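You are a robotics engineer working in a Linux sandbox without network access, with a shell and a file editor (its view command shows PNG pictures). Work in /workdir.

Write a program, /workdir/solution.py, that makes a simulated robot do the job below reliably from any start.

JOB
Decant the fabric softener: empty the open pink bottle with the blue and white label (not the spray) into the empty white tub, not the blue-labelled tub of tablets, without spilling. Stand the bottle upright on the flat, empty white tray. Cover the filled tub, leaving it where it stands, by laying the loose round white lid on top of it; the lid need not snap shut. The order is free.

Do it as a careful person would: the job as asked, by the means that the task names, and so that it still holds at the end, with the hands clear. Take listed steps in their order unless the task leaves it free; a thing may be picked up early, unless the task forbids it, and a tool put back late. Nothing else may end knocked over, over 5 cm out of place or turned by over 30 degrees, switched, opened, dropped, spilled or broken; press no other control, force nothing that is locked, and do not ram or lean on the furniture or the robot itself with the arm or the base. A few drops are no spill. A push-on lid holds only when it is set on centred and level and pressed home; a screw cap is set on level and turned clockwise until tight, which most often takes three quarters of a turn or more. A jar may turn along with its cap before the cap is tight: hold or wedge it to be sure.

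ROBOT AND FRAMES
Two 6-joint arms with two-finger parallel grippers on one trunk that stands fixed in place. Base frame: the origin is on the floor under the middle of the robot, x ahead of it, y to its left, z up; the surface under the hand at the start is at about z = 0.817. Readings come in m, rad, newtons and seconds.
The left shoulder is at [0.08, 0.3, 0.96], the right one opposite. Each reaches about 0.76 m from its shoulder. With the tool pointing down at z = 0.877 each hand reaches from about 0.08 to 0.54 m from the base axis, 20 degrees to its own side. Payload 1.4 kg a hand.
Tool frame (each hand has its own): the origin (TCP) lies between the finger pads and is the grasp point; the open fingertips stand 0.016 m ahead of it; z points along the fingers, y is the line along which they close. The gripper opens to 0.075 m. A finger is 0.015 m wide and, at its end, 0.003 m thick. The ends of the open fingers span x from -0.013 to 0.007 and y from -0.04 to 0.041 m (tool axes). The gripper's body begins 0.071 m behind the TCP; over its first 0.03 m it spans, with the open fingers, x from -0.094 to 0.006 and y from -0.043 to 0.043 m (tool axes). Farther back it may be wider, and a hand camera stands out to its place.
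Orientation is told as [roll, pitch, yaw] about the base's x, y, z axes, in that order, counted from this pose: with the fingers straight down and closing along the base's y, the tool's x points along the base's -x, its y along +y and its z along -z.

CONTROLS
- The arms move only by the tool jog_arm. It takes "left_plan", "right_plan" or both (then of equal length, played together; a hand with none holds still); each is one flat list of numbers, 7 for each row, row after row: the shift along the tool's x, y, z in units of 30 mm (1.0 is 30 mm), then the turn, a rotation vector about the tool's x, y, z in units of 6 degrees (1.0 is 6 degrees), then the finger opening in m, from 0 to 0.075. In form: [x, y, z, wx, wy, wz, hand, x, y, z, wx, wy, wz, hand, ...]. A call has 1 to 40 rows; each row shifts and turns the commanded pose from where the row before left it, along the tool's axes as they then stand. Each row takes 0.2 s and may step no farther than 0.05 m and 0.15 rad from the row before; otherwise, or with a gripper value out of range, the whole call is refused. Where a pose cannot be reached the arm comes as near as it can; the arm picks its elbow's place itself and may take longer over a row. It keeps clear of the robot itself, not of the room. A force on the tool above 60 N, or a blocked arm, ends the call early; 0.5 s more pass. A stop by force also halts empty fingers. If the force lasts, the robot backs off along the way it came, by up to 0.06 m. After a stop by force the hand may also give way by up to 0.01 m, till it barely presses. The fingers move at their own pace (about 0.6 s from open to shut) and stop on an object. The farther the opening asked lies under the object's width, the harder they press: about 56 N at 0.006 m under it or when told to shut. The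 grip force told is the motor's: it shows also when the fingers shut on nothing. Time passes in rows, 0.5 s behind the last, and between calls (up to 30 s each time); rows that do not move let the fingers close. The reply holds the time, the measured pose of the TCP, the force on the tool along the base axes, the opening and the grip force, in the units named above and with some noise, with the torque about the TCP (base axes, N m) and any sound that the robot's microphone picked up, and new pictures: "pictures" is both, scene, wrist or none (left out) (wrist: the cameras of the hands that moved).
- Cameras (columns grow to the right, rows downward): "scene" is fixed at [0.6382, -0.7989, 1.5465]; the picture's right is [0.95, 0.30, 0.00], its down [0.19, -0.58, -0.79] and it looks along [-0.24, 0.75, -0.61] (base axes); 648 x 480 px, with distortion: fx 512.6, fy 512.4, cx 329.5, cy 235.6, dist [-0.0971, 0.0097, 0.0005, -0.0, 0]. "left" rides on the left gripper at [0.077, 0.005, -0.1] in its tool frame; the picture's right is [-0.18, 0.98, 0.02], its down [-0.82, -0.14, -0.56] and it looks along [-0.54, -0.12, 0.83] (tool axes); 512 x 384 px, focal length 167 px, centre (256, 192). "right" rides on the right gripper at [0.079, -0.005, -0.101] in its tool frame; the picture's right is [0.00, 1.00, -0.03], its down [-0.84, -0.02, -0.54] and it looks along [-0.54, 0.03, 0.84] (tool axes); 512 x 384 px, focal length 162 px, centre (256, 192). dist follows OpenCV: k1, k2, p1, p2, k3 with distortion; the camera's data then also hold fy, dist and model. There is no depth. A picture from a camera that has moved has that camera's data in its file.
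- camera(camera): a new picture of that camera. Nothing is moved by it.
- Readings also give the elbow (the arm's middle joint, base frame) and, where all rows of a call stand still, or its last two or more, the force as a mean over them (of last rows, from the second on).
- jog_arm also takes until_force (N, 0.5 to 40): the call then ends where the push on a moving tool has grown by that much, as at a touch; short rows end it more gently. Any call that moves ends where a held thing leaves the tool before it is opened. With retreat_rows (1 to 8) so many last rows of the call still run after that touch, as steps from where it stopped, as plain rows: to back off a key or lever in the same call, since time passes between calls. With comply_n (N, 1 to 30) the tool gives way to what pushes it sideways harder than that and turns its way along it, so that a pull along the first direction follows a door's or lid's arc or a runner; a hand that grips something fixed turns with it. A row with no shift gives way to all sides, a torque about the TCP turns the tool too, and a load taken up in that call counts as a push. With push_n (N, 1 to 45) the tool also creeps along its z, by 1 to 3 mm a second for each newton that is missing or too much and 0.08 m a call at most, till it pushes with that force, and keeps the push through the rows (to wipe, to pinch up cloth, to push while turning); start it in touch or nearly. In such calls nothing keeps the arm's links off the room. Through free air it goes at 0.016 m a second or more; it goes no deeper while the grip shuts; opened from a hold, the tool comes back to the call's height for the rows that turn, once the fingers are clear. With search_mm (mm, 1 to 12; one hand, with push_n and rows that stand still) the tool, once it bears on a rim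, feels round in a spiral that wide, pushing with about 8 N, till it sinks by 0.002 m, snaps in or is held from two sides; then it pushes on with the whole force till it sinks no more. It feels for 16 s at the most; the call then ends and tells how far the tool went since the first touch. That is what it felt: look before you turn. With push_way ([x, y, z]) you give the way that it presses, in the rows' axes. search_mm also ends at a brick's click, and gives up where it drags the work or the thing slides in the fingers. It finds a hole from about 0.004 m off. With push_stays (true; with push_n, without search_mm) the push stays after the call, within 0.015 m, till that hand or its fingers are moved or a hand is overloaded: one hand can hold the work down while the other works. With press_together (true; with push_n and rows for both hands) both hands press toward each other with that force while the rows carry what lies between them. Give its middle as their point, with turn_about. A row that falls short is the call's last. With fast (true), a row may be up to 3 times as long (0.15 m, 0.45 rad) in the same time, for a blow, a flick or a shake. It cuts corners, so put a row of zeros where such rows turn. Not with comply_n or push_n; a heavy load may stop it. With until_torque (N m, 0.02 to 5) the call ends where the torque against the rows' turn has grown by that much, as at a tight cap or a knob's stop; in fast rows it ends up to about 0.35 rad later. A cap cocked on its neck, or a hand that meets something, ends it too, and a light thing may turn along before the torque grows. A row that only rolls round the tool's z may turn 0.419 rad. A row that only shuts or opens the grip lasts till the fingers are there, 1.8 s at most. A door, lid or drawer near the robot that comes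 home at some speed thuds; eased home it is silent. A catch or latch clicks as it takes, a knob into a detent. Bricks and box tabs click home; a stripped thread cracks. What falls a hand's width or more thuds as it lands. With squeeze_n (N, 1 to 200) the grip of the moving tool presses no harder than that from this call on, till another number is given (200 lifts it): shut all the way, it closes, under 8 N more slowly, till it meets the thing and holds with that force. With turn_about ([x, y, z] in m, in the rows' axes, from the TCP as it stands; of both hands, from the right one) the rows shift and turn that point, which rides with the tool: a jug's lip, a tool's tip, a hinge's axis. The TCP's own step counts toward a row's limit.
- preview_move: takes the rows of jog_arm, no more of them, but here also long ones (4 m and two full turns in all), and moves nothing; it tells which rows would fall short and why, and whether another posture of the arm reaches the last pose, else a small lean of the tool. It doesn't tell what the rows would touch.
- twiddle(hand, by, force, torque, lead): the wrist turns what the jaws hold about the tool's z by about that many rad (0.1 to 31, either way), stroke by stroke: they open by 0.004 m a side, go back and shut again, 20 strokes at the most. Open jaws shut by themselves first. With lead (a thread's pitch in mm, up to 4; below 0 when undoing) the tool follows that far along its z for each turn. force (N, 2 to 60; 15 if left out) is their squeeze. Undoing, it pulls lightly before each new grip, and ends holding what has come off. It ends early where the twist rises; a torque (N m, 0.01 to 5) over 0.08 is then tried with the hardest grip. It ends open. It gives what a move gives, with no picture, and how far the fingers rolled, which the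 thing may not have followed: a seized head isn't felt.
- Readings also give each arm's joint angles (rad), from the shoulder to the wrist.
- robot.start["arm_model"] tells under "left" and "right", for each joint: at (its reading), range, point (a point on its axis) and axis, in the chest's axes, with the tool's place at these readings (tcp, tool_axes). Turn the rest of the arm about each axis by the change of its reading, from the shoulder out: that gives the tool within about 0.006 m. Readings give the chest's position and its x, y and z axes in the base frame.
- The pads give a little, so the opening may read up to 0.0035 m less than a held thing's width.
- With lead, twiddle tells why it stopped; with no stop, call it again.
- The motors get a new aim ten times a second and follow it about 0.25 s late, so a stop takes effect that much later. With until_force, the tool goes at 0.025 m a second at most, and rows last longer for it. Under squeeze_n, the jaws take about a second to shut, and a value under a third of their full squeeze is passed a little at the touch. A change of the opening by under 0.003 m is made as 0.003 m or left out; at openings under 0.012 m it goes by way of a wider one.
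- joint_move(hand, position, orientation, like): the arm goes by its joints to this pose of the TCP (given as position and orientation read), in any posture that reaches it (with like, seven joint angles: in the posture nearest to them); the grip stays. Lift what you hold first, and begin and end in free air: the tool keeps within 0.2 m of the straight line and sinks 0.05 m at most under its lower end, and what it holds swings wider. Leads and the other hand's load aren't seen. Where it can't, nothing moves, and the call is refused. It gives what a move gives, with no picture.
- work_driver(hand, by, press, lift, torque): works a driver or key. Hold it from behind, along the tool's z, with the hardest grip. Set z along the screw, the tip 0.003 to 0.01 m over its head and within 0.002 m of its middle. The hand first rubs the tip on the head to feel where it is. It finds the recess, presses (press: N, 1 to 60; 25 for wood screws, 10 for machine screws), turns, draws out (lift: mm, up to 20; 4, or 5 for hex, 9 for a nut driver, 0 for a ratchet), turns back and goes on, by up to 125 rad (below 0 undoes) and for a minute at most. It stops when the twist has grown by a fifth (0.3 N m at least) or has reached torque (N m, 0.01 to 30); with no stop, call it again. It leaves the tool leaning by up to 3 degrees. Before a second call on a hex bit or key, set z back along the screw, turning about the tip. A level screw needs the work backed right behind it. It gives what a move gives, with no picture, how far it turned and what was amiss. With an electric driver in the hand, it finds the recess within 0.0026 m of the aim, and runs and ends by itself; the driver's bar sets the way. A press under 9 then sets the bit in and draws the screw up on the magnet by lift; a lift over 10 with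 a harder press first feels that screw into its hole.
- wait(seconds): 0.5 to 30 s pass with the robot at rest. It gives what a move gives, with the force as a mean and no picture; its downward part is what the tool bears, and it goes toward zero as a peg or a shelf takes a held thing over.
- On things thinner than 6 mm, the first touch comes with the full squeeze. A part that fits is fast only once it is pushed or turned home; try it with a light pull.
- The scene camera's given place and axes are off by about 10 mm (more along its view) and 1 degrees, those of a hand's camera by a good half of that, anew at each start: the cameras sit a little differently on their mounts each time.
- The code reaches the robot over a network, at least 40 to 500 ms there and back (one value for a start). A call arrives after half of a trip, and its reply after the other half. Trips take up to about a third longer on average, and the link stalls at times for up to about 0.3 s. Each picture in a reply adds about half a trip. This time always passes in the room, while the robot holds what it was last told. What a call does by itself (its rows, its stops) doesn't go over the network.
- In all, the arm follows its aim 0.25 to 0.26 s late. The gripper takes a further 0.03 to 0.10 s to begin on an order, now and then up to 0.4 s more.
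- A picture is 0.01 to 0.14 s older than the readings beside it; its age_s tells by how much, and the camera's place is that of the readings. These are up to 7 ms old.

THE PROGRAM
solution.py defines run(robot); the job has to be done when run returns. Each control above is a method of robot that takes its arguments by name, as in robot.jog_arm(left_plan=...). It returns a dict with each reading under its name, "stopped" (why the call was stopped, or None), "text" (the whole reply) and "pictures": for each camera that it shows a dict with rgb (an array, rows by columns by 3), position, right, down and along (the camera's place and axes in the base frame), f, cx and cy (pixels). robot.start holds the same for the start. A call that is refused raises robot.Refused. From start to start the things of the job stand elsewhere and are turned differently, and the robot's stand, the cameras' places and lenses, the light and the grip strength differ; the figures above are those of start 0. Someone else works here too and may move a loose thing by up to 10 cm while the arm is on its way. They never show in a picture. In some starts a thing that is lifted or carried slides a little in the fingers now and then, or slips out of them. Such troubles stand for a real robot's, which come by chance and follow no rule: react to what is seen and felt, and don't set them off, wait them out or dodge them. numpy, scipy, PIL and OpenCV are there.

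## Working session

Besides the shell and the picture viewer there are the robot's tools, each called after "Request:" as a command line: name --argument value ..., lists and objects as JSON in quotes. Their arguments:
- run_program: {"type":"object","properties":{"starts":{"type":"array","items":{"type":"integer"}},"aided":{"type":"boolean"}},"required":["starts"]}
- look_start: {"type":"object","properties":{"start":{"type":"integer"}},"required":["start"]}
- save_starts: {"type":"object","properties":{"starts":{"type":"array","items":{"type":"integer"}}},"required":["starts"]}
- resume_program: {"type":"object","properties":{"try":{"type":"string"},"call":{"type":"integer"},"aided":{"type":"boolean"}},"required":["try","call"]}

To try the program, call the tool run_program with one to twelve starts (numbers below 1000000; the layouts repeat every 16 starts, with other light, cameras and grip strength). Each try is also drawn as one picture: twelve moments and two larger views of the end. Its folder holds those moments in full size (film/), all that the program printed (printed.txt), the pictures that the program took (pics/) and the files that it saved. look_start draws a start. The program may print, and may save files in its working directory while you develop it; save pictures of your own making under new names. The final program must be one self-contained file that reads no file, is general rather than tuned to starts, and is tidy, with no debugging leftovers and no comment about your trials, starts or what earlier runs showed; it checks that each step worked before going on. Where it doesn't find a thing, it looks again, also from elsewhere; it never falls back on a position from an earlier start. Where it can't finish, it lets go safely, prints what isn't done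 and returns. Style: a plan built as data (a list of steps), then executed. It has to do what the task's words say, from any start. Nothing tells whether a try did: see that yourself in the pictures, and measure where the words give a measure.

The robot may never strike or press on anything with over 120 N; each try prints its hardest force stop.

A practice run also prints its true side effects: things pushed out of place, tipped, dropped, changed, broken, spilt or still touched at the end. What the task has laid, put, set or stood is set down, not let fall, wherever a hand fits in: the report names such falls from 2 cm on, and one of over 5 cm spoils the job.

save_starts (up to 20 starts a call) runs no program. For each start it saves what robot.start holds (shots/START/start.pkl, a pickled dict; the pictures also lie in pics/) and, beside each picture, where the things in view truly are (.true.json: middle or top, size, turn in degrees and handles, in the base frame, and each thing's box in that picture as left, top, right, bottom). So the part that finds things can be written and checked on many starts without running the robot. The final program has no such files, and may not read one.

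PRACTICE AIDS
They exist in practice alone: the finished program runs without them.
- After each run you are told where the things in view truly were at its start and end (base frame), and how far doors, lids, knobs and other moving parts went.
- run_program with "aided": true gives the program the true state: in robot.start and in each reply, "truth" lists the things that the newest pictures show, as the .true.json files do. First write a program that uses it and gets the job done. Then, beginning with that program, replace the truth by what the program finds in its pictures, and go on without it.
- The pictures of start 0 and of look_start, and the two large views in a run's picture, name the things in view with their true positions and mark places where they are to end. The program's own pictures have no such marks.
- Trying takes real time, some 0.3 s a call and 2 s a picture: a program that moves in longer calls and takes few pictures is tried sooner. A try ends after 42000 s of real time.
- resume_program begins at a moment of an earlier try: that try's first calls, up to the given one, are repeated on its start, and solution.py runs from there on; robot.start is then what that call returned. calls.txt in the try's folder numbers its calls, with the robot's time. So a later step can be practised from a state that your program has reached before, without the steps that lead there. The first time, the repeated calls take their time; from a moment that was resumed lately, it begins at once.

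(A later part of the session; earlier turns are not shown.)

```bash
cd /workdir; ls src dev runs | head -100; wc -l src/* solution.py; grep pink runs/02[234]*/trace.txt runs/017*/trace.txt | grep -v ' 0.00 ' | head -60
```

```text
dev:
build.sh
cal_f.py
cal_s.py
e1.py
e2.py
e3.py
e4.py
ed.py
fault.py
kin.py
lay.py
lib.py
man.py
mk.sh
mkviews.py
mock.py
mont.py
rd.py
replay.py
rig.py
s1.py
sh.py
spy.py
sq.py
t1.py
t10.py
t11.py
t12.py
t13.py
t14.py
t15.py
t16.py
t17.py
t18.py
t19.py
t2.py
t20.py
t21.py
t22.py
t23.py
t24.py
t3.py
t4.py
t5.py
t6.py
t7.py
t8.py
t9.py
viz.py
x1.py

runs:
002_start0
003_start0
004_start0
005_start0
007_start1
007_start10
007_start11
007_start14
007_start2
007_start3
007_start4
007_start5
007_start6
007_start7
007_start8
007_start9
008_start0
009_start0
010_start1
010_start10
010_start13
010_start2
010_start23
010_start3
011_start10
011_start11
011_start23
011_start4
011_start5
011_start6
011_start8
011_start9
012_start100
012_start101
012_start102
012_start103
012_start104
012_start105
012_start106
012_start107
012_start108
012_start109
012_start110
012_start111
014_start100
014_start103
014_start109
   109 src/a_head.py
    88 src/b_arm.py
   140 src/c_shapes.py
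   189 src/d_view.py
    96 src/e_find.py
    39 src/f_belief.py
   144 src/g_motion.py
   236 src/h_bench.py
   176 src/i_moves.py
   228 src/j_bottle.py
   246 src/k_lid.py
    99 src/l_plan.py
  1849 solution.py
  3639 total
runs/022_start128/trace.txt:186 236.7 pink left 0.01 lightened 2.1
runs/022_start128/trace.txt:190 245.4 pink right 0.03 lightened 2.1
runs/022_start135/trace.txt:202 237.5 pink left 0.02 lightened 2.1
runs/022_start137/trace.txt:200 316.2 pink right 0.07 lightened 3.1
runs/023_start129/trace.txt:217 258.4 pink right 0.01 lightened 2.6
runs/023_start129/trace.txt:221 268.7 pink right 0.03 lightened 2.6
runs/023_start129/trace.txt:224 271.0 pink right 0.03 lightened 2.6
runs/023_start129/trace.txt:227 273.2 pink right 0.03 lightened 2.6
runs/024_start140/trace.txt:207 300.0 pink right 0.12 lightened 2.1
runs/024_start140/trace.txt:207 300.0 pink None 0.07 lightened 2.1
runs/017_start129/trace.txt:425 558.6 pink None 0.03 lightened 3.5
runs/017_start129/trace.txt:466 616.0 pink right 0.01 lightened 3.5
runs/017_start129/trace.txt:466 616.0 pink None 0.02 lightened 3.5
runs/017_start129/trace.txt:507 675.3 pink right 0.02 lightened 3.5
runs/017_start129/trace.txt:548 735.4 pink right 0.03 lightened 3.5
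runs/017_start129/trace.txt:589 794.4 pink right 0.01 lightened 3.5
runs/017_start129/trace.txt:668 908.2 pink right 0.01 lightened 3.5
```

```bash
cd /workdir; grep -n "pink_in_tub\|softener_shows" -r src dev/*.py
```

```text
src/k_lid.py:204:    height = 0.0 if softener_shows(bench, views) else LID_SEAT
src/j_bottle.py:179:def softener_shows(bench, views):
src/j_bottle.py:180:    return max(map(bench.pink_in_tub, views)) > 0.03
src/j_bottle.py:188:    return lighter > 1.0 or softener_shows(bench, bench.look_all())
src/h_bench.py:221:    def pink_in_tub(self, view):
dev/mock.py:46:    Bench.lean=lambda *a:LEAN[0]*np.array([1.,0,0]); Bench.find_edge=fe; Bench.locate=loc; Bench.pink_in_tub=lambda b,v:0.05
dev/spy.py:41:_wrap(Bench,'pink_in_tub',lambda r,b,v:_S.p('pink',v.arm and v.arm.name,'%.2f'%r,'lightened %.1f'%(np.mean(b.bottle_weights[:8])-np.mean(b.bottle_weights[-3:]))))
```

```bash
cd /workdir; cat src/j_bottle.py src/k_lid.py src/l_plan.py
```

```text
# ---------------------------------------------------------------- steps: the bottle

BOTTLE_SQUEEZE = 32
FULL_TILT, LEAST_TILT = 130 * DEG, 121 * DEG


def pouring_poses(tub, way, spin, tilt):
    """The bottle's poses as it tips toward a heading, with its lip kept low over the tub."""
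    way, spin, tilt = (value[..., None] for value in np.broadcast_arrays(way, spin, tilt))
    ahead = heading(way[..., 0])
    lean = turn(np.cross(UP, ahead) * tilt)
    above = np.interp(tilt / DEG, [0, 45, 60, 75, 90, 130], [0.165, 0.112, 0.078, 0.05, 0.038, 0.04])
    short = np.interp(tilt / DEG, [0, 45, 95, 130], [0.11, 0.02, 0.02, 0.008])
    lip = tub + (TUB.height + above) * UP - short * ahead
    return Pose(lip, lean) @ Pose(-BOTTLE.radii[-1] * ahead - BOTTLE.height * UP, turn((way + spin) * UP))


def plan_pour(bench, arm, hold, tilt):
    """The cost, heading and spin of the easiest way to tip the bottle that far over the tub, or None."""
    tub = bench.place(TUB)
    way, spin = options(np.arange(-120, -39, 5) * DEG * arm.side + arm.azimuth(tub),
                        np.arange(10, 91, 5) * DEG * arm.side - bearing(hold.axes[2]))
    tilts = np.append(np.array([0, 45, 70, 90, 108]) * DEG, tilt)
    poses = pouring_poses(tub, way[:, None], spin[:, None], tilts) @ hold.inverse()
    best = choose(bench, arm, poses, -arm.room(poses).min(1), skin(hand_parts(2 * BOTTLE.radius)), [BOTTLE])
    return best and (best[1], way[best[0]], spin[best[0]])


def plan_grasp(bench, arm, foot, to_pour):
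    """The cost and the pose of the best grasp round the body of a bottle that stands there, or None."""
    plans = []
    for pitch, height in ((14, 0.097), (19, 0.086), (24, 0.08), (30, 0.085), (38, 0.085)):
        swerve = np.arange(-60, 61, 6) * DEG
        poses = Pose(np.tile(foot + height * UP, (len(swerve), 1)), tool_axes(arm.azimuth(foot) + swerve, pitch * DEG))
        best = choose(bench, arm, stack(poses, backed_off(poses), poses.shifted(CARRY_HEIGHT * UP)),
                      np.abs(swerve) + abs(pitch - 20) / 30, skin(hand_parts(WIDE_OPEN)), [BOTTLE])
        if best:
            pose = poses[best[0]]
            pour_plan = plan_pour(bench, arm, pose.inverse() @ Pose(foot), LEAST_TILT + 3 * DEG) if to_pour else [0]
            plans += [(best[1] + pour_plan[0], pose)] if pour_plan else []
    return min(plans, key=lambda plan: plan[0], default=None)


def pick_bottle(bench, arm, to_pour):
    """Take the bottle round its body and lift it."""
    rest(bench, bench.other(arm))
    foot = bench.place(BOTTLE)
    plan = plan_grasp(bench, arm, foot, to_pour)
    if not plan:
        raise Setback(f"the {arm.name} hand cannot get round the bottle")
    arm.asked = WIDE_OPEN
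    travel(bench, arm, backed_off(plan[1]))
    for distance in (0.045, 0.0):
        confirm(bench, BOTTLE, [bench.look(arm)], 0.015)
        pose = backed_off(plan[1].shifted(bench.place(BOTTLE) - foot), distance - 0.002)
        arm.move(pose, 0.012)
        arm.settle(pose)
    confirm(bench, BOTTLE, [bench.look(arm)], 0.008)
    grasp(bench, arm, BOTTLE, BOTTLE_SQUEEZE)
    for rise in (0.02, 0.04, CARRY_HEIGHT):
        arm.move(pose.shifted(rise * UP), 0.012)
        weigh(arm)
        see_grip(bench, arm, [bench.look(arm)])
    arm.settle(pose.shifted(CARRY_HEIGHT * UP), 0.006)
    see_grip(bench, arm, [bench.look(arm)])


def weigh(arm, trust=1.0):
    arm.weight += trust * (np.clip(arm.felt_weight(), 0, 8) - arm.weight)


def upright_poses(arm, feet, ways):
    """Tool poses, pointing these ways, that hold the bottle upright on these places."""
    return Pose(feet, turn(np.multiply.outer(ways - bearing(arm.hold().axes[2]), UP))) @ arm.hold().inverse()


def plan_standing(bench, arm, feet, cost):
    """The best of these places to stand the held bottle on and the tool's heading there, or None."""
    index, swerve = options(range(len(feet)), np.arange(-48, 49, 12) * DEG)
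    index = index.astype(int)
    ways = arm.azimuth(feet[index]) + swerve
    poses = upright_poses(arm, feet[index], ways)
    best = choose(bench, arm, stack(poses, backed_off(poses), poses.shifted(CARRY_HEIGHT * UP)),
                  cost[index] + np.abs(swerve), skin(hand_parts(WIDE_OPEN)), least=0.002)
    return best and (feet[index[best[0]]], ways[best[0]])


def set_bottle_down(bench, arm, foot, way):
    """Lower the bottle till it bears on what is under it, let go and draw the hand back."""
    for height in (0.025, 0.012):
        feel_grip(bench, arm)
        seen = bench.check_hold(arm, [bench.look(arm)])
        if seen and bench.place(BOTTLE)[2] > foot[2] + height - 0.005:
            arm.move(upright_poses(arm, foot + height * UP, way), 0.015)
            arm.settle(upright_poses(arm, foot + height * UP, way), 0.003, 2)
    pose, stalls = upright_poses(arm, foot, way) if seen else arm.tool(), 0
    for _ in range(30):
        before = arm.tool().place[2]
        arm.move(Pose(np.append(pose.place[:2], before - 0.005), pose.axes), 0.005)
        stalls = stalls + 1 if arm.tool().place[2] > before - 0.002 else 0
        if stalls > (0 if seen and before < pose.place[2] + 0.005 else 3):
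            break
    if bench.check_hold(arm, [bench.look(arm)]) and bench.place(BOTTLE)[2] > foot[2] + 0.009:
        arm.move(arm.tool().shifted(0.04 * UP))
        raise Setback("the bottle has met something before it stood")
    arm.bear(0.0)
    let_go(bench, arm, foot[2] - bench.level)
    arm.fingers(WIDE_OPEN)
    arm.move(backed_off(arm.tool()), 0.012)


def park_bottle(bench, arm, next_arm, to_pour):
    """Stand the bottle on a free part of the counter from which the next arm can take it."""
    inset, along = options(np.arange(0.06, 0.17, 0.025), np.arange(-0.45, 0.46, 0.025))
    feet = bench.edge + np.column_stack([inset, along, 0 * inset]) @ bench.room.T + bench.level * UP
    free = np.min([bench.distance(thing, feet) for thing in bench.standing], 0)
    best_y = bench.place(BOTTLE)[1] if next_arm is arm else 0.0
    cost = 5 * np.abs(feet[:, 1] - best_y) + 8 * inset + 40 * np.maximum(0.1 - free, 0)
    good = [k for k in np.argsort(cost)[:16] if free[k] > 0.05 and plan_grasp(bench, next_arm, feet[k], to_pour)]
    plan = good and plan_standing(bench, arm, feet[good], cost[good])
    if not plan:
        raise Setback("there is no free place to stand the bottle")
    rest(bench, bench.other(arm))
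    travel(bench, arm, upright_poses(arm, plan[0] + CARRY_HEIGHT * UP, plan[1]))
    set_bottle_down(bench, arm, *plan)


def take_bottle(bench):
    """Get the bottle into the hand that can best pour from it."""
    if not bench.holder(BOTTLE):
        plans = [(plan[0] + (arm is bench.right), arm) for arm in bench.arms
                 if (plan := plan_grasp(bench, arm, bench.place(BOTTLE), True))]
        if plans:
            return pick_bottle(bench, min(plans, key=lambda plan: plan[0])[1], True)
        pick_bottle(bench, bench.nearer_arm(BOTTLE), False)
    if not ready_to_pour(bench):
        park_bottle(bench, bench.holder(BOTTLE), bench.nearer_arm(TUB), True)
        pick_bottle(bench, bench.nearer_arm(TUB), True)


def ready_to_pour(bench):
    arm = bench.holder(BOTTLE)
    return bool(arm and holds_well(arm) and plan_pour(bench, arm, arm.hold(), LEAST_TILT))


def pour(bench):
    """Tip the bottle over the tub a little at a time, let it drain and right it again."""
    arm = bench.holder(BOTTLE)
    plans = [(plan[0] - 10 * tilt, tilt, *plan[1:]) for tilt in np.linspace(LEAST_TILT, FULL_TILT, 4)
             if (plan := plan_pour(bench, arm, arm.hold(), tilt))]
    _, most, way, spin = min(plans)
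    tub, reached = bench.place(TUB), 0.0

    def tools(tilt):
        return pouring_poses(tub, way, spin, tilt) @ arm.hold().inverse()

    rest(bench, bench.other(arm))
    travel(bench, arm, tools(0.0))
    try:
        for count, tilt in enumerate(np.append([0, 25 * DEG], np.linspace(45 * DEG, most, 22))):
            if arm.room(tools(tilt)) < -0.02:
                raise Setback("the hand cannot tip the bottle further as it now holds it")
            tilts = np.linspace(reached, tilt, int((tilt - reached) / 0.08) + 2)[1:]
            arm.follow(arm.joints_for(tools(tilts)), 0.02, 0.06)
            reached = tilt
            see_grip(bench, arm, [bench.look(arm)])
            weigh(arm, 0.6)
            bench.bottle_weights.append(arm.weight)
            if count % 3 == 2 or count == 0:
                confirm(bench, TUB, [bench.look(bench.other(arm)), bench.look()], 0.012)
            arm.settle(tools(tilt), 0.005, 2, arm.hold().apply([BOTTLE.height * UP])[0])
        bench.wait(4)
        bench.drained = bench.pose(BOTTLE).tilt() > LEAST_TILT - 3 * DEG
    finally:
        if arm.held:
            arm.follow(arm.joints_for(tools(np.linspace(reached, 0, 30))), 0.025, 0.1)


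def softener_shows(bench, views):
    return max(map(bench.pink_in_tub, views)) > 0.03


def bottle_emptied(bench):
    """The bottle has hung mouth down over the tub, and it has grown lighter or the tub shows the softener."""
    if not bench.drained:
        return False
    lighter = np.mean(bench.bottle_weights[:8]) - np.mean(bench.bottle_weights[-3:])
    return lighter > 1.0 or softener_shows(bench, bench.look_all())


def tray_places(bench):
    """Places on the tray's floor for the bottle's foot, and a cost that favours the middle."""
    x, y = options(*(np.linspace(-1, 1, 5) * (half - BOTTLE.radius - 0.024) for half in TRAY.half))
    return bench.pose(TRAY).apply(np.column_stack([x, y, 0 * x + TRAY.floor])), 40 * np.hypot(x, y)


def stand_bottle(bench):
    """Stand the bottle on the tray, passing it to the other hand if the tray is out of this one's reach."""
    if bottle_on_tray(bench):
        return
    arm, nearer = bench.holder(BOTTLE), bench.nearer_arm(TRAY)
    if arm and not plan_standing(bench, arm, *tray_places(bench)):
        park_bottle(bench, arm, nearer, False)
    if not bench.holder(BOTTLE):
        pick_bottle(bench, nearer, False)
    arm = bench.holder(BOTTLE)
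    plan = plan_standing(bench, arm, *tray_places(bench))
    if not plan:
        raise Setback("the tray is out of reach")
    tray, (foot, way) = bench.place(TRAY), plan
    rest(bench, bench.other(arm))
    travel(bench, arm, upright_poses(arm, foot + CARRY_HEIGHT * UP, way))
    views = bench.look_all()
    bench.check_hold(arm, views)
    confirm(bench, TRAY, views, 0.015)
    set_bottle_down(bench, arm, foot + bench.place(TRAY) - tray, way)


def bottle_on_tray(bench):
    if bench.holder(BOTTLE):
        return False
    views = bench.look_all()
    bench.locate(TRAY, views)
    if not bench.locate(BOTTLE, views):
        return False
    return bench.distance(TRAY, bench.place(BOTTLE) - UP) < -BOTTLE.radius


# ---------------------------------------------------------------- steps: the lid

LID_SQUEEZE, LID_PRESS, LID_OPENING = 22, 4.0, 0.036
LID_LEAN, LID_BEYOND, LID_SEAT = 8 * DEG, 0.004, TUB.height - 0.003
LEAST_OVERHANG, GOOD_OVERHANG = 0.018, 0.028


def plan_stroke(bench, starts, shift, least_pitch):
    """The arm and its first pose for a stroke of the shut fingers, or None; starts gives places for tool axes."""
    swerve, pitch = options(np.arange(-30, 31, 10) * DEG, np.arange(least_pitch, 76 * DEG, 5 * DEG))
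    plans = []
    for arm in bench.arms:
        axes = tool_axes(arm.azimuth(bench.place(LID)) + swerve, pitch)
        poses = Pose(starts(axes), axes)
        best = choose(bench, arm, stack(poses, poses.shifted(0.03 * UP), poses.shifted(shift)),
                      np.abs(swerve) - pitch, skin(hand_parts(0.0)[2:]), least=0.002)
        plans += [(best[1], arm, poses[best[0]])] if best else []
    return min(plans, key=lambda plan: plan[0])[1:] if plans else None


def begin_stroke(bench, arm, pose):
    """Come down to a pose with the fingers shut, after a last look at the lid."""
    rest(bench, bench.other(arm))
    travel(bench, arm, pose.shifted(0.03 * UP))
    confirm(bench, LID, [bench.look(arm), bench.look()], 0.012)
    arm.fingers(0.0, squeeze_n=LID_SQUEEZE)
    arm.move(pose, 0.008)


def slide_lid(bench, shift):
    """Slide the lid over the counter, with the fingertips pressed lightly on its middle."""
    top = bench.place(LID) + (LID.height - 0.002) * UP
    plan = plan_stroke(bench, lambda axes: top - axes @ FINGER_TIP, shift, 35 * DEG)
    if not plan:
        raise Setback("no hand reaches the top of the lid")
    arm, pose = plan
    begin_stroke(bench, arm, pose)
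    arm.bear(-LID_PRESS)
    goal = Pose([*(pose.place + shift)[:2], arm.tool().place[2]], pose.axes)
    arm.move(goal, 0.006)
    arm.settle(goal, 0.003, 2, FINGER_TIP)
    arm.bear(0.0)
    arm.move(arm.tool().shifted(0.04 * UP), 0.012)


def overhang(bench):
    return LID.radius - bench.inset(bench.place(LID))


def lid_on_counter(bench):
    return LID in bench.standing and bench.standing[LID].place[2] < TUB.height / 2


def draw_lid_out(bench):
    """Look at the lid from close by and, if no finger would get under it, draw it over the counter's edge."""
    for slides_left in (2, 1, 0):
        if not lid_on_counter(bench):
            return
        arm = bench.nearer_arm(LID)
        rest(bench, bench.other(arm))
        view = look_over(bench, arm, bench.place(LID), 0.0, 0.13)
        confirm(bench, LID, [view, bench.look()], 0.03)
        if overhang(bench) > 0:
            bench.find_edge([view])
        if lid_at_hand(bench) or not slides_left:
            return
        slide_lid(bench, (overhang(bench) - GOOD_OVERHANG) * bench.room[:, 0])


def lid_at_hand(bench):
    return not lid_on_counter(bench) or overhang(bench) > LEAST_OVERHANG


def plan_pinch(bench, arm):
    """A pose with one finger over and one under the lid's overhanging edge, or None."""
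    swerve, pitch, roll = options(np.arange(-39, 40, 3) * DEG, np.arange(4, 31, 2) * DEG, (-np.pi / 2, np.pi / 2))
    inward = bench.room[:, 0]
    edge = bench.place(LID) - LID.radius * inward + LID.height / 2 * UP
    edge += min(0.002, -0.022 - bench.inset(edge)) * inward
    poses = Pose(np.tile(edge, (len(roll), 1)), tool_axes(bearing(inward) + swerve, pitch, roll))
    best = choose(bench, arm, stack(poses, poses.shifted(-0.04 * inward + 0.04 * UP), poses.shifted(-0.03 * inward)),
                  9 * pitch + np.abs(swerve) + (roll * arm.side > 0), skin(hand_parts(LID_OPENING)), [LID], 0.0)
    return best and poses[best[0]]


def take_lid(bench):
    """Pinch the lid where it overhangs the counter and lift it."""
    if not lid_on_counter(bench):
        return
    arm = bench.nearer_arm(LID)
    lid, pose, inward = bench.place(LID), plan_pinch(bench, arm), bench.room[:, 0]
    if not pose:
        raise Setback("no hand gets at the lid's edge")
    arm.asked = LID_OPENING
    travel(bench, arm, pose.shifted(-0.04 * inward + 0.04 * UP))
    confirm(bench, LID, [bench.look(arm), bench.look()], 0.008)
    pose = pose.shifted(bench.place(LID) - lid)
    for goal in (pose.shifted(-0.03 * inward), pose):
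        arm.move(goal, 0.012)
        arm.settle(goal)
    grasp(bench, arm, LID, LID_SQUEEZE)
    hold = arm.first_hold
    pinched = turn_onto(hold.axes[:, 2], [0, np.sign(hold.axes[1, 2]), 0])
    arm.first_hold = Pose(pinched @ hold.place * [1, 0, 1], pinched @ hold.axes) @ Pose(-LID.height / 2 * UP)
    arm.move(pose.shifted(CARRY_HEIGHT * UP), 0.012)
    see_grip(bench, arm, bench.look_all())


def lid_lifted(bench):
    return not lid_on_counter(bench)


def return_lid(bench, arm):
    """Put the lid back on the counter's edge."""
    travel(bench, arm, arm.taken_at.shifted(0.04 * UP))
    arm.move(arm.taken_at.shifted(0.003 * UP), 0.008)
    arm.fingers(LID_OPENING)
    let_go(bench, arm)
    arm.move(arm.taken_at.shifted(-0.04 * bench.room[:, 0]), 0.012)
    rest(bench, arm)


def laying_poses(bench, arm, way, lean):
    """Tool poses that hold the lid over the tub, leaning down toward a heading, with its skirt past the far rim."""
    way, lean = np.asarray(way), np.asarray(lean)[..., None]
    spin = way - bearing(-arm.hold().inverse().place)
    height = TUB.height * bench.size(TUB) - 0.006 + LID.radius * np.sin(lean)
    axes = turn(lean * np.cross(UP, heading(way))) @ turn(spin[..., None] * UP)
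    return Pose(bench.place(TUB) + height * UP + LID_BEYOND * heading(way), axes) @ arm.hold().inverse()


def plan_laying(bench, arm):
    """The heading and the lean at which the held lid is best laid on the tub, or None."""
    way, lean = options(arm.azimuth(bench.place(TUB)) + np.arange(-90, 91, 5) * DEG,
                        LID_LEAN + np.arange(0, 7, 2) * DEG)
    poses = laying_poses(bench, arm, way, lean)
    poses = stack(poses, poses.shifted(0.04 * UP), poses.shifted(-0.06 * heading(way)))
    best = choose(bench, arm, poses, 8 * lean - arm.room(poses).min(1), skin(hand_parts(0.02)), [TUB],
                  beside=bench.other(arm))
    return best and (way[best[0]], lean[best[0]])


def see_covered_tub(bench, views):
    """See where the tub is, counting the lid as lying on it and both as perhaps shifted a little."""
    bench.stand(TUB, bench.pose(TUB), 0.008)
    bench.stand(LID, Pose(bench.place(TUB) + LID_SEAT * UP), 0.015)
    bench.locate(TUB, views)


def ease_lid(arm, pose, ahead):
    """Open the upper finger further and dip both, so that the lid's skirt can slide off; return the new pose."""
    for _ in range(2):
        arm.asked = min(arm.asked + 0.007, WIDE_OPEN)
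        pose = nudged(pose, np.append(0.004 * UP, 5 * DEG * np.cross(UP, ahead)))
        arm.move(pose, 0.005, 0.05)
    return pose


def release_lid(bench, arm, ahead, lean):
    """Draw the lower finger out from under the lid bit by bit, and ease the lid off if the tub comes along."""
    arm.fingers(0.015)
    let_go(bench, arm, LID_SEAT)
    pose, tub = arm.tool().shifted(2 * LID.radius * (LID_LEAN - lean) * UP), bench.place(TUB)
    for _ in range(9):
        pose = pose.shifted(0.009 * (0.1 * UP - ahead))
        arm.move(pose, 0.005)
        see_covered_tub(bench, [bench.look(bench.other(arm)), bench.look()])
        if gap(pose.place, bench.place(TUB)) > LID.radius + 0.035:
            return
        if gap(tub, bench.place(TUB)) > 0.005:
            pose, tub = ease_lid(arm, pose, ahead), bench.place(TUB)


def lay_lid(bench):
    """Hook the lid over the tub's far rim and let it down, while the other hand's camera watches."""
    arm = bench.holder(LID)
    if not arm:
        return
    watcher = bench.other(arm)
    confirm(bench, TUB, [look_over(bench, watcher, bench.place(TUB), 0.17, 0.22), bench.look()], 0.03)
    plan = plan_laying(bench, arm)
    if not plan:
        return_lid(bench, arm)
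        raise Setback("the lid could not be laid on the tub as it was held")
    ahead = heading(plan[0])
    travel(bench, arm, laying_poses(bench, arm, *plan).shifted(0.04 * UP))
    for rise in (0.014, 0.0):
        views = [bench.look(watcher), bench.look(), bench.look(arm)]
        see_grip(bench, arm, views)
        confirm(bench, TUB, views, 0.015)
        pose = laying_poses(bench, arm, *plan).shifted(rise * UP)
        arm.move(pose, 0.008)
        arm.settle(pose, 1.5 * MM, 5, arm.hold().place)
    arm.settle(pose.shifted(-1.4 * LID_BEYOND * ahead), 1.5 * MM, 3, arm.hold().place)
    release_lid(bench, arm, ahead, plan[1])
    rest(bench, watcher)
    rest(bench, arm)


def lid_on_tub(bench, views=()):
    """No softener shows in the tub, and the lid is seen on it."""
    views = views or bench.look_all()
    see_covered_tub(bench, views)
    height = 0.0 if softener_shows(bench, views) else LID_SEAT
    bench.stand(LID, Pose(bench.place(TUB) + height * UP), 0.015)
    return bench.locate(LID, views) and not lid_on_counter(bench)


def push_lid_home(bench):
    """Push the lid's edge in from the side where it stands out over the tub, if a hand gets there."""
    lid, tub = bench.place(LID), bench.place(TUB)
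    out = heading(bearing(lid - tub))
    edge, shift = lid + LID.radius * out, -(gap(lid, tub) + 0.013) * out

    def starts(axes):
        points = finger_outline(0.0).points @ np.swapaxes(axes, 1, 2)
        lowest = points[..., 2].min(1, keepdims=True)
        inmost = np.where(points[..., 2] < lowest + 0.009, points @ out, np.inf).min(1, keepdims=True)
        return edge + (0.015 - inmost) * out - (lowest + 0.004) * UP

    plan = plan_stroke(bench, starts, shift, 42 * DEG)
    if plan:
        arm, pose = plan
        begin_stroke(bench, arm, pose)
        arm.settle(pose)
        arm.move(pose.shifted(shift), 0.004)
        arm.settle(pose.shifted(shift), tries=2)
        arm.move(pose.shifted(0.04 * UP), 0.012)


def centre_lid(bench):
    """Look at the lid from close by and, if it lies off centre, push it home."""
    arm = bench.nearer_arm(TUB)
    for pushes_left in (2, 1, 0):
        rest(bench, bench.other(arm))
        if not lid_on_tub(bench, [look_over(bench, arm, bench.place(TUB), 0.1, 0.22), bench.look()]):
            raise Setback("the lid is not on the tub")
        if lid_centred(bench) or not pushes_left:
            return
        push_lid_home(bench)


def lid_centred(bench):
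    return gap(bench.place(LID), bench.place(TUB)) < 0.012


# ---------------------------------------------------------------- steps: getting clear

def put_down(bench, arm):
    """Put what a hand holds back where it was taken from, or the bottle on a nearer free place."""
    if arm.held is LID:
        return_lid(bench, arm)
    elif gap(bench.place(BOTTLE), arm.taken_from) < 0.025:
        foot = np.append(bench.place(BOTTLE)[:2], arm.taken_from[2])
        set_bottle_down(bench, arm, foot, bearing(arm.tool().axes[:, 2]))
    else:
        park_bottle(bench, arm, arm, False)


def secure_loads(bench):
    """Feel and see what the hands still hold, and put down what they hold badly."""
    bench.wait(0.5)
    for arm in bench.arms:
        if arm.held:
            feel_grip(bench, arm)
            weigh(arm)
            if not (bench.check_hold(arm, bench.look_all()) and holds_well(arm)):
                put_down(bench, arm)


def empty_hands(bench):
    for arm in bench.arms:
        if arm.held:
            put_down(bench, arm)


def withdraw(bench):
    """Draw the empty hands straight back from whatever they are close to."""
    for arm in bench.arms:
        if not arm.held:
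            arm.weight = 0.0
            if bench.clearance(arm.tool().apply(bulk(arm))) < 0.025:
                arm.move(arm.tool().shifted(-STAND_OFF * arm.tool().axes[:, 2]), 0.012)
            arm.asked = WIDE_OPEN


def clear_hands(bench):
    for arm in bench.arms:
        if not arm.held:
            rest(bench, arm)
            arm.fingers(WIDE_OPEN)


def job_holds(bench):
    clear = all(not arm.held and bench.clearance(arm.tool().apply(bulk(arm))) > 0.05 for arm in bench.arms)
    return clear and bottle_on_tray(bench) and lid_on_tub(bench)


# ---------------------------------------------------------------- the plan

Step = namedtuple("Step", "aim action check again_from attempts")

PLAN = [
    Step("set up the hands' cameras", prepare_cameras, cameras_ready, prepare_cameras, 4),
    Step("find the bottle, the tub, the lid and the tray", survey, all_found, survey, 4),
    Step("take up the bottle", take_bottle, ready_to_pour, take_bottle, 12),
    Step("empty the bottle into the tub", pour, bottle_emptied, take_bottle, 6),
    Step("stand the bottle on the tray", stand_bottle, bottle_on_tray, stand_bottle, 10),
    Step("get at the lid's edge", draw_lid_out, lid_at_hand, draw_lid_out, 6),
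    Step("take up the lid", take_lid, lid_lifted, draw_lid_out, 10),
    Step("lay the lid on the tub", lay_lid, lid_on_tub, draw_lid_out, 6),
    Step("centre the lid", centre_lid, lid_centred, draw_lid_out, 2),
    Step("bring the hands clear and see that all still holds", clear_hands, job_holds, stand_bottle, 3),
]
RECOVERY = [secure_loads, withdraw, survey]
LAST_RESORT = [secure_loads, empty_hands, withdraw, clear_hands]


def attempt(bench, action, check=None):
    """Do an action; tell whether it went through and passed its check."""
    try:
        action(bench)
        return not check or check(bench)
    except (Setback, bench.robot.Refused) as setback:
        print("Setback:", setback)
        return False


def run(robot):
    bench, index, setbacks = Bench(robot), 0, Counter()
    while index < len(PLAN):
        step = PLAN[index]
        if attempt(bench, step.action, step.check):
            index += 1
            continue
        setbacks[step] += 1
        giving_up = setbacks[step] >= step.attempts
        if all_found(bench):
            for action in LAST_RESORT if giving_up else RECOVERY:
                attempt(bench, action)
        if giving_up:
            print("Not done:", "; ".join(step.aim for step in PLAN[index:]))
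            return
        index = [earlier.action for earlier in PLAN].index(step.again_from)
    print("Done.")
```

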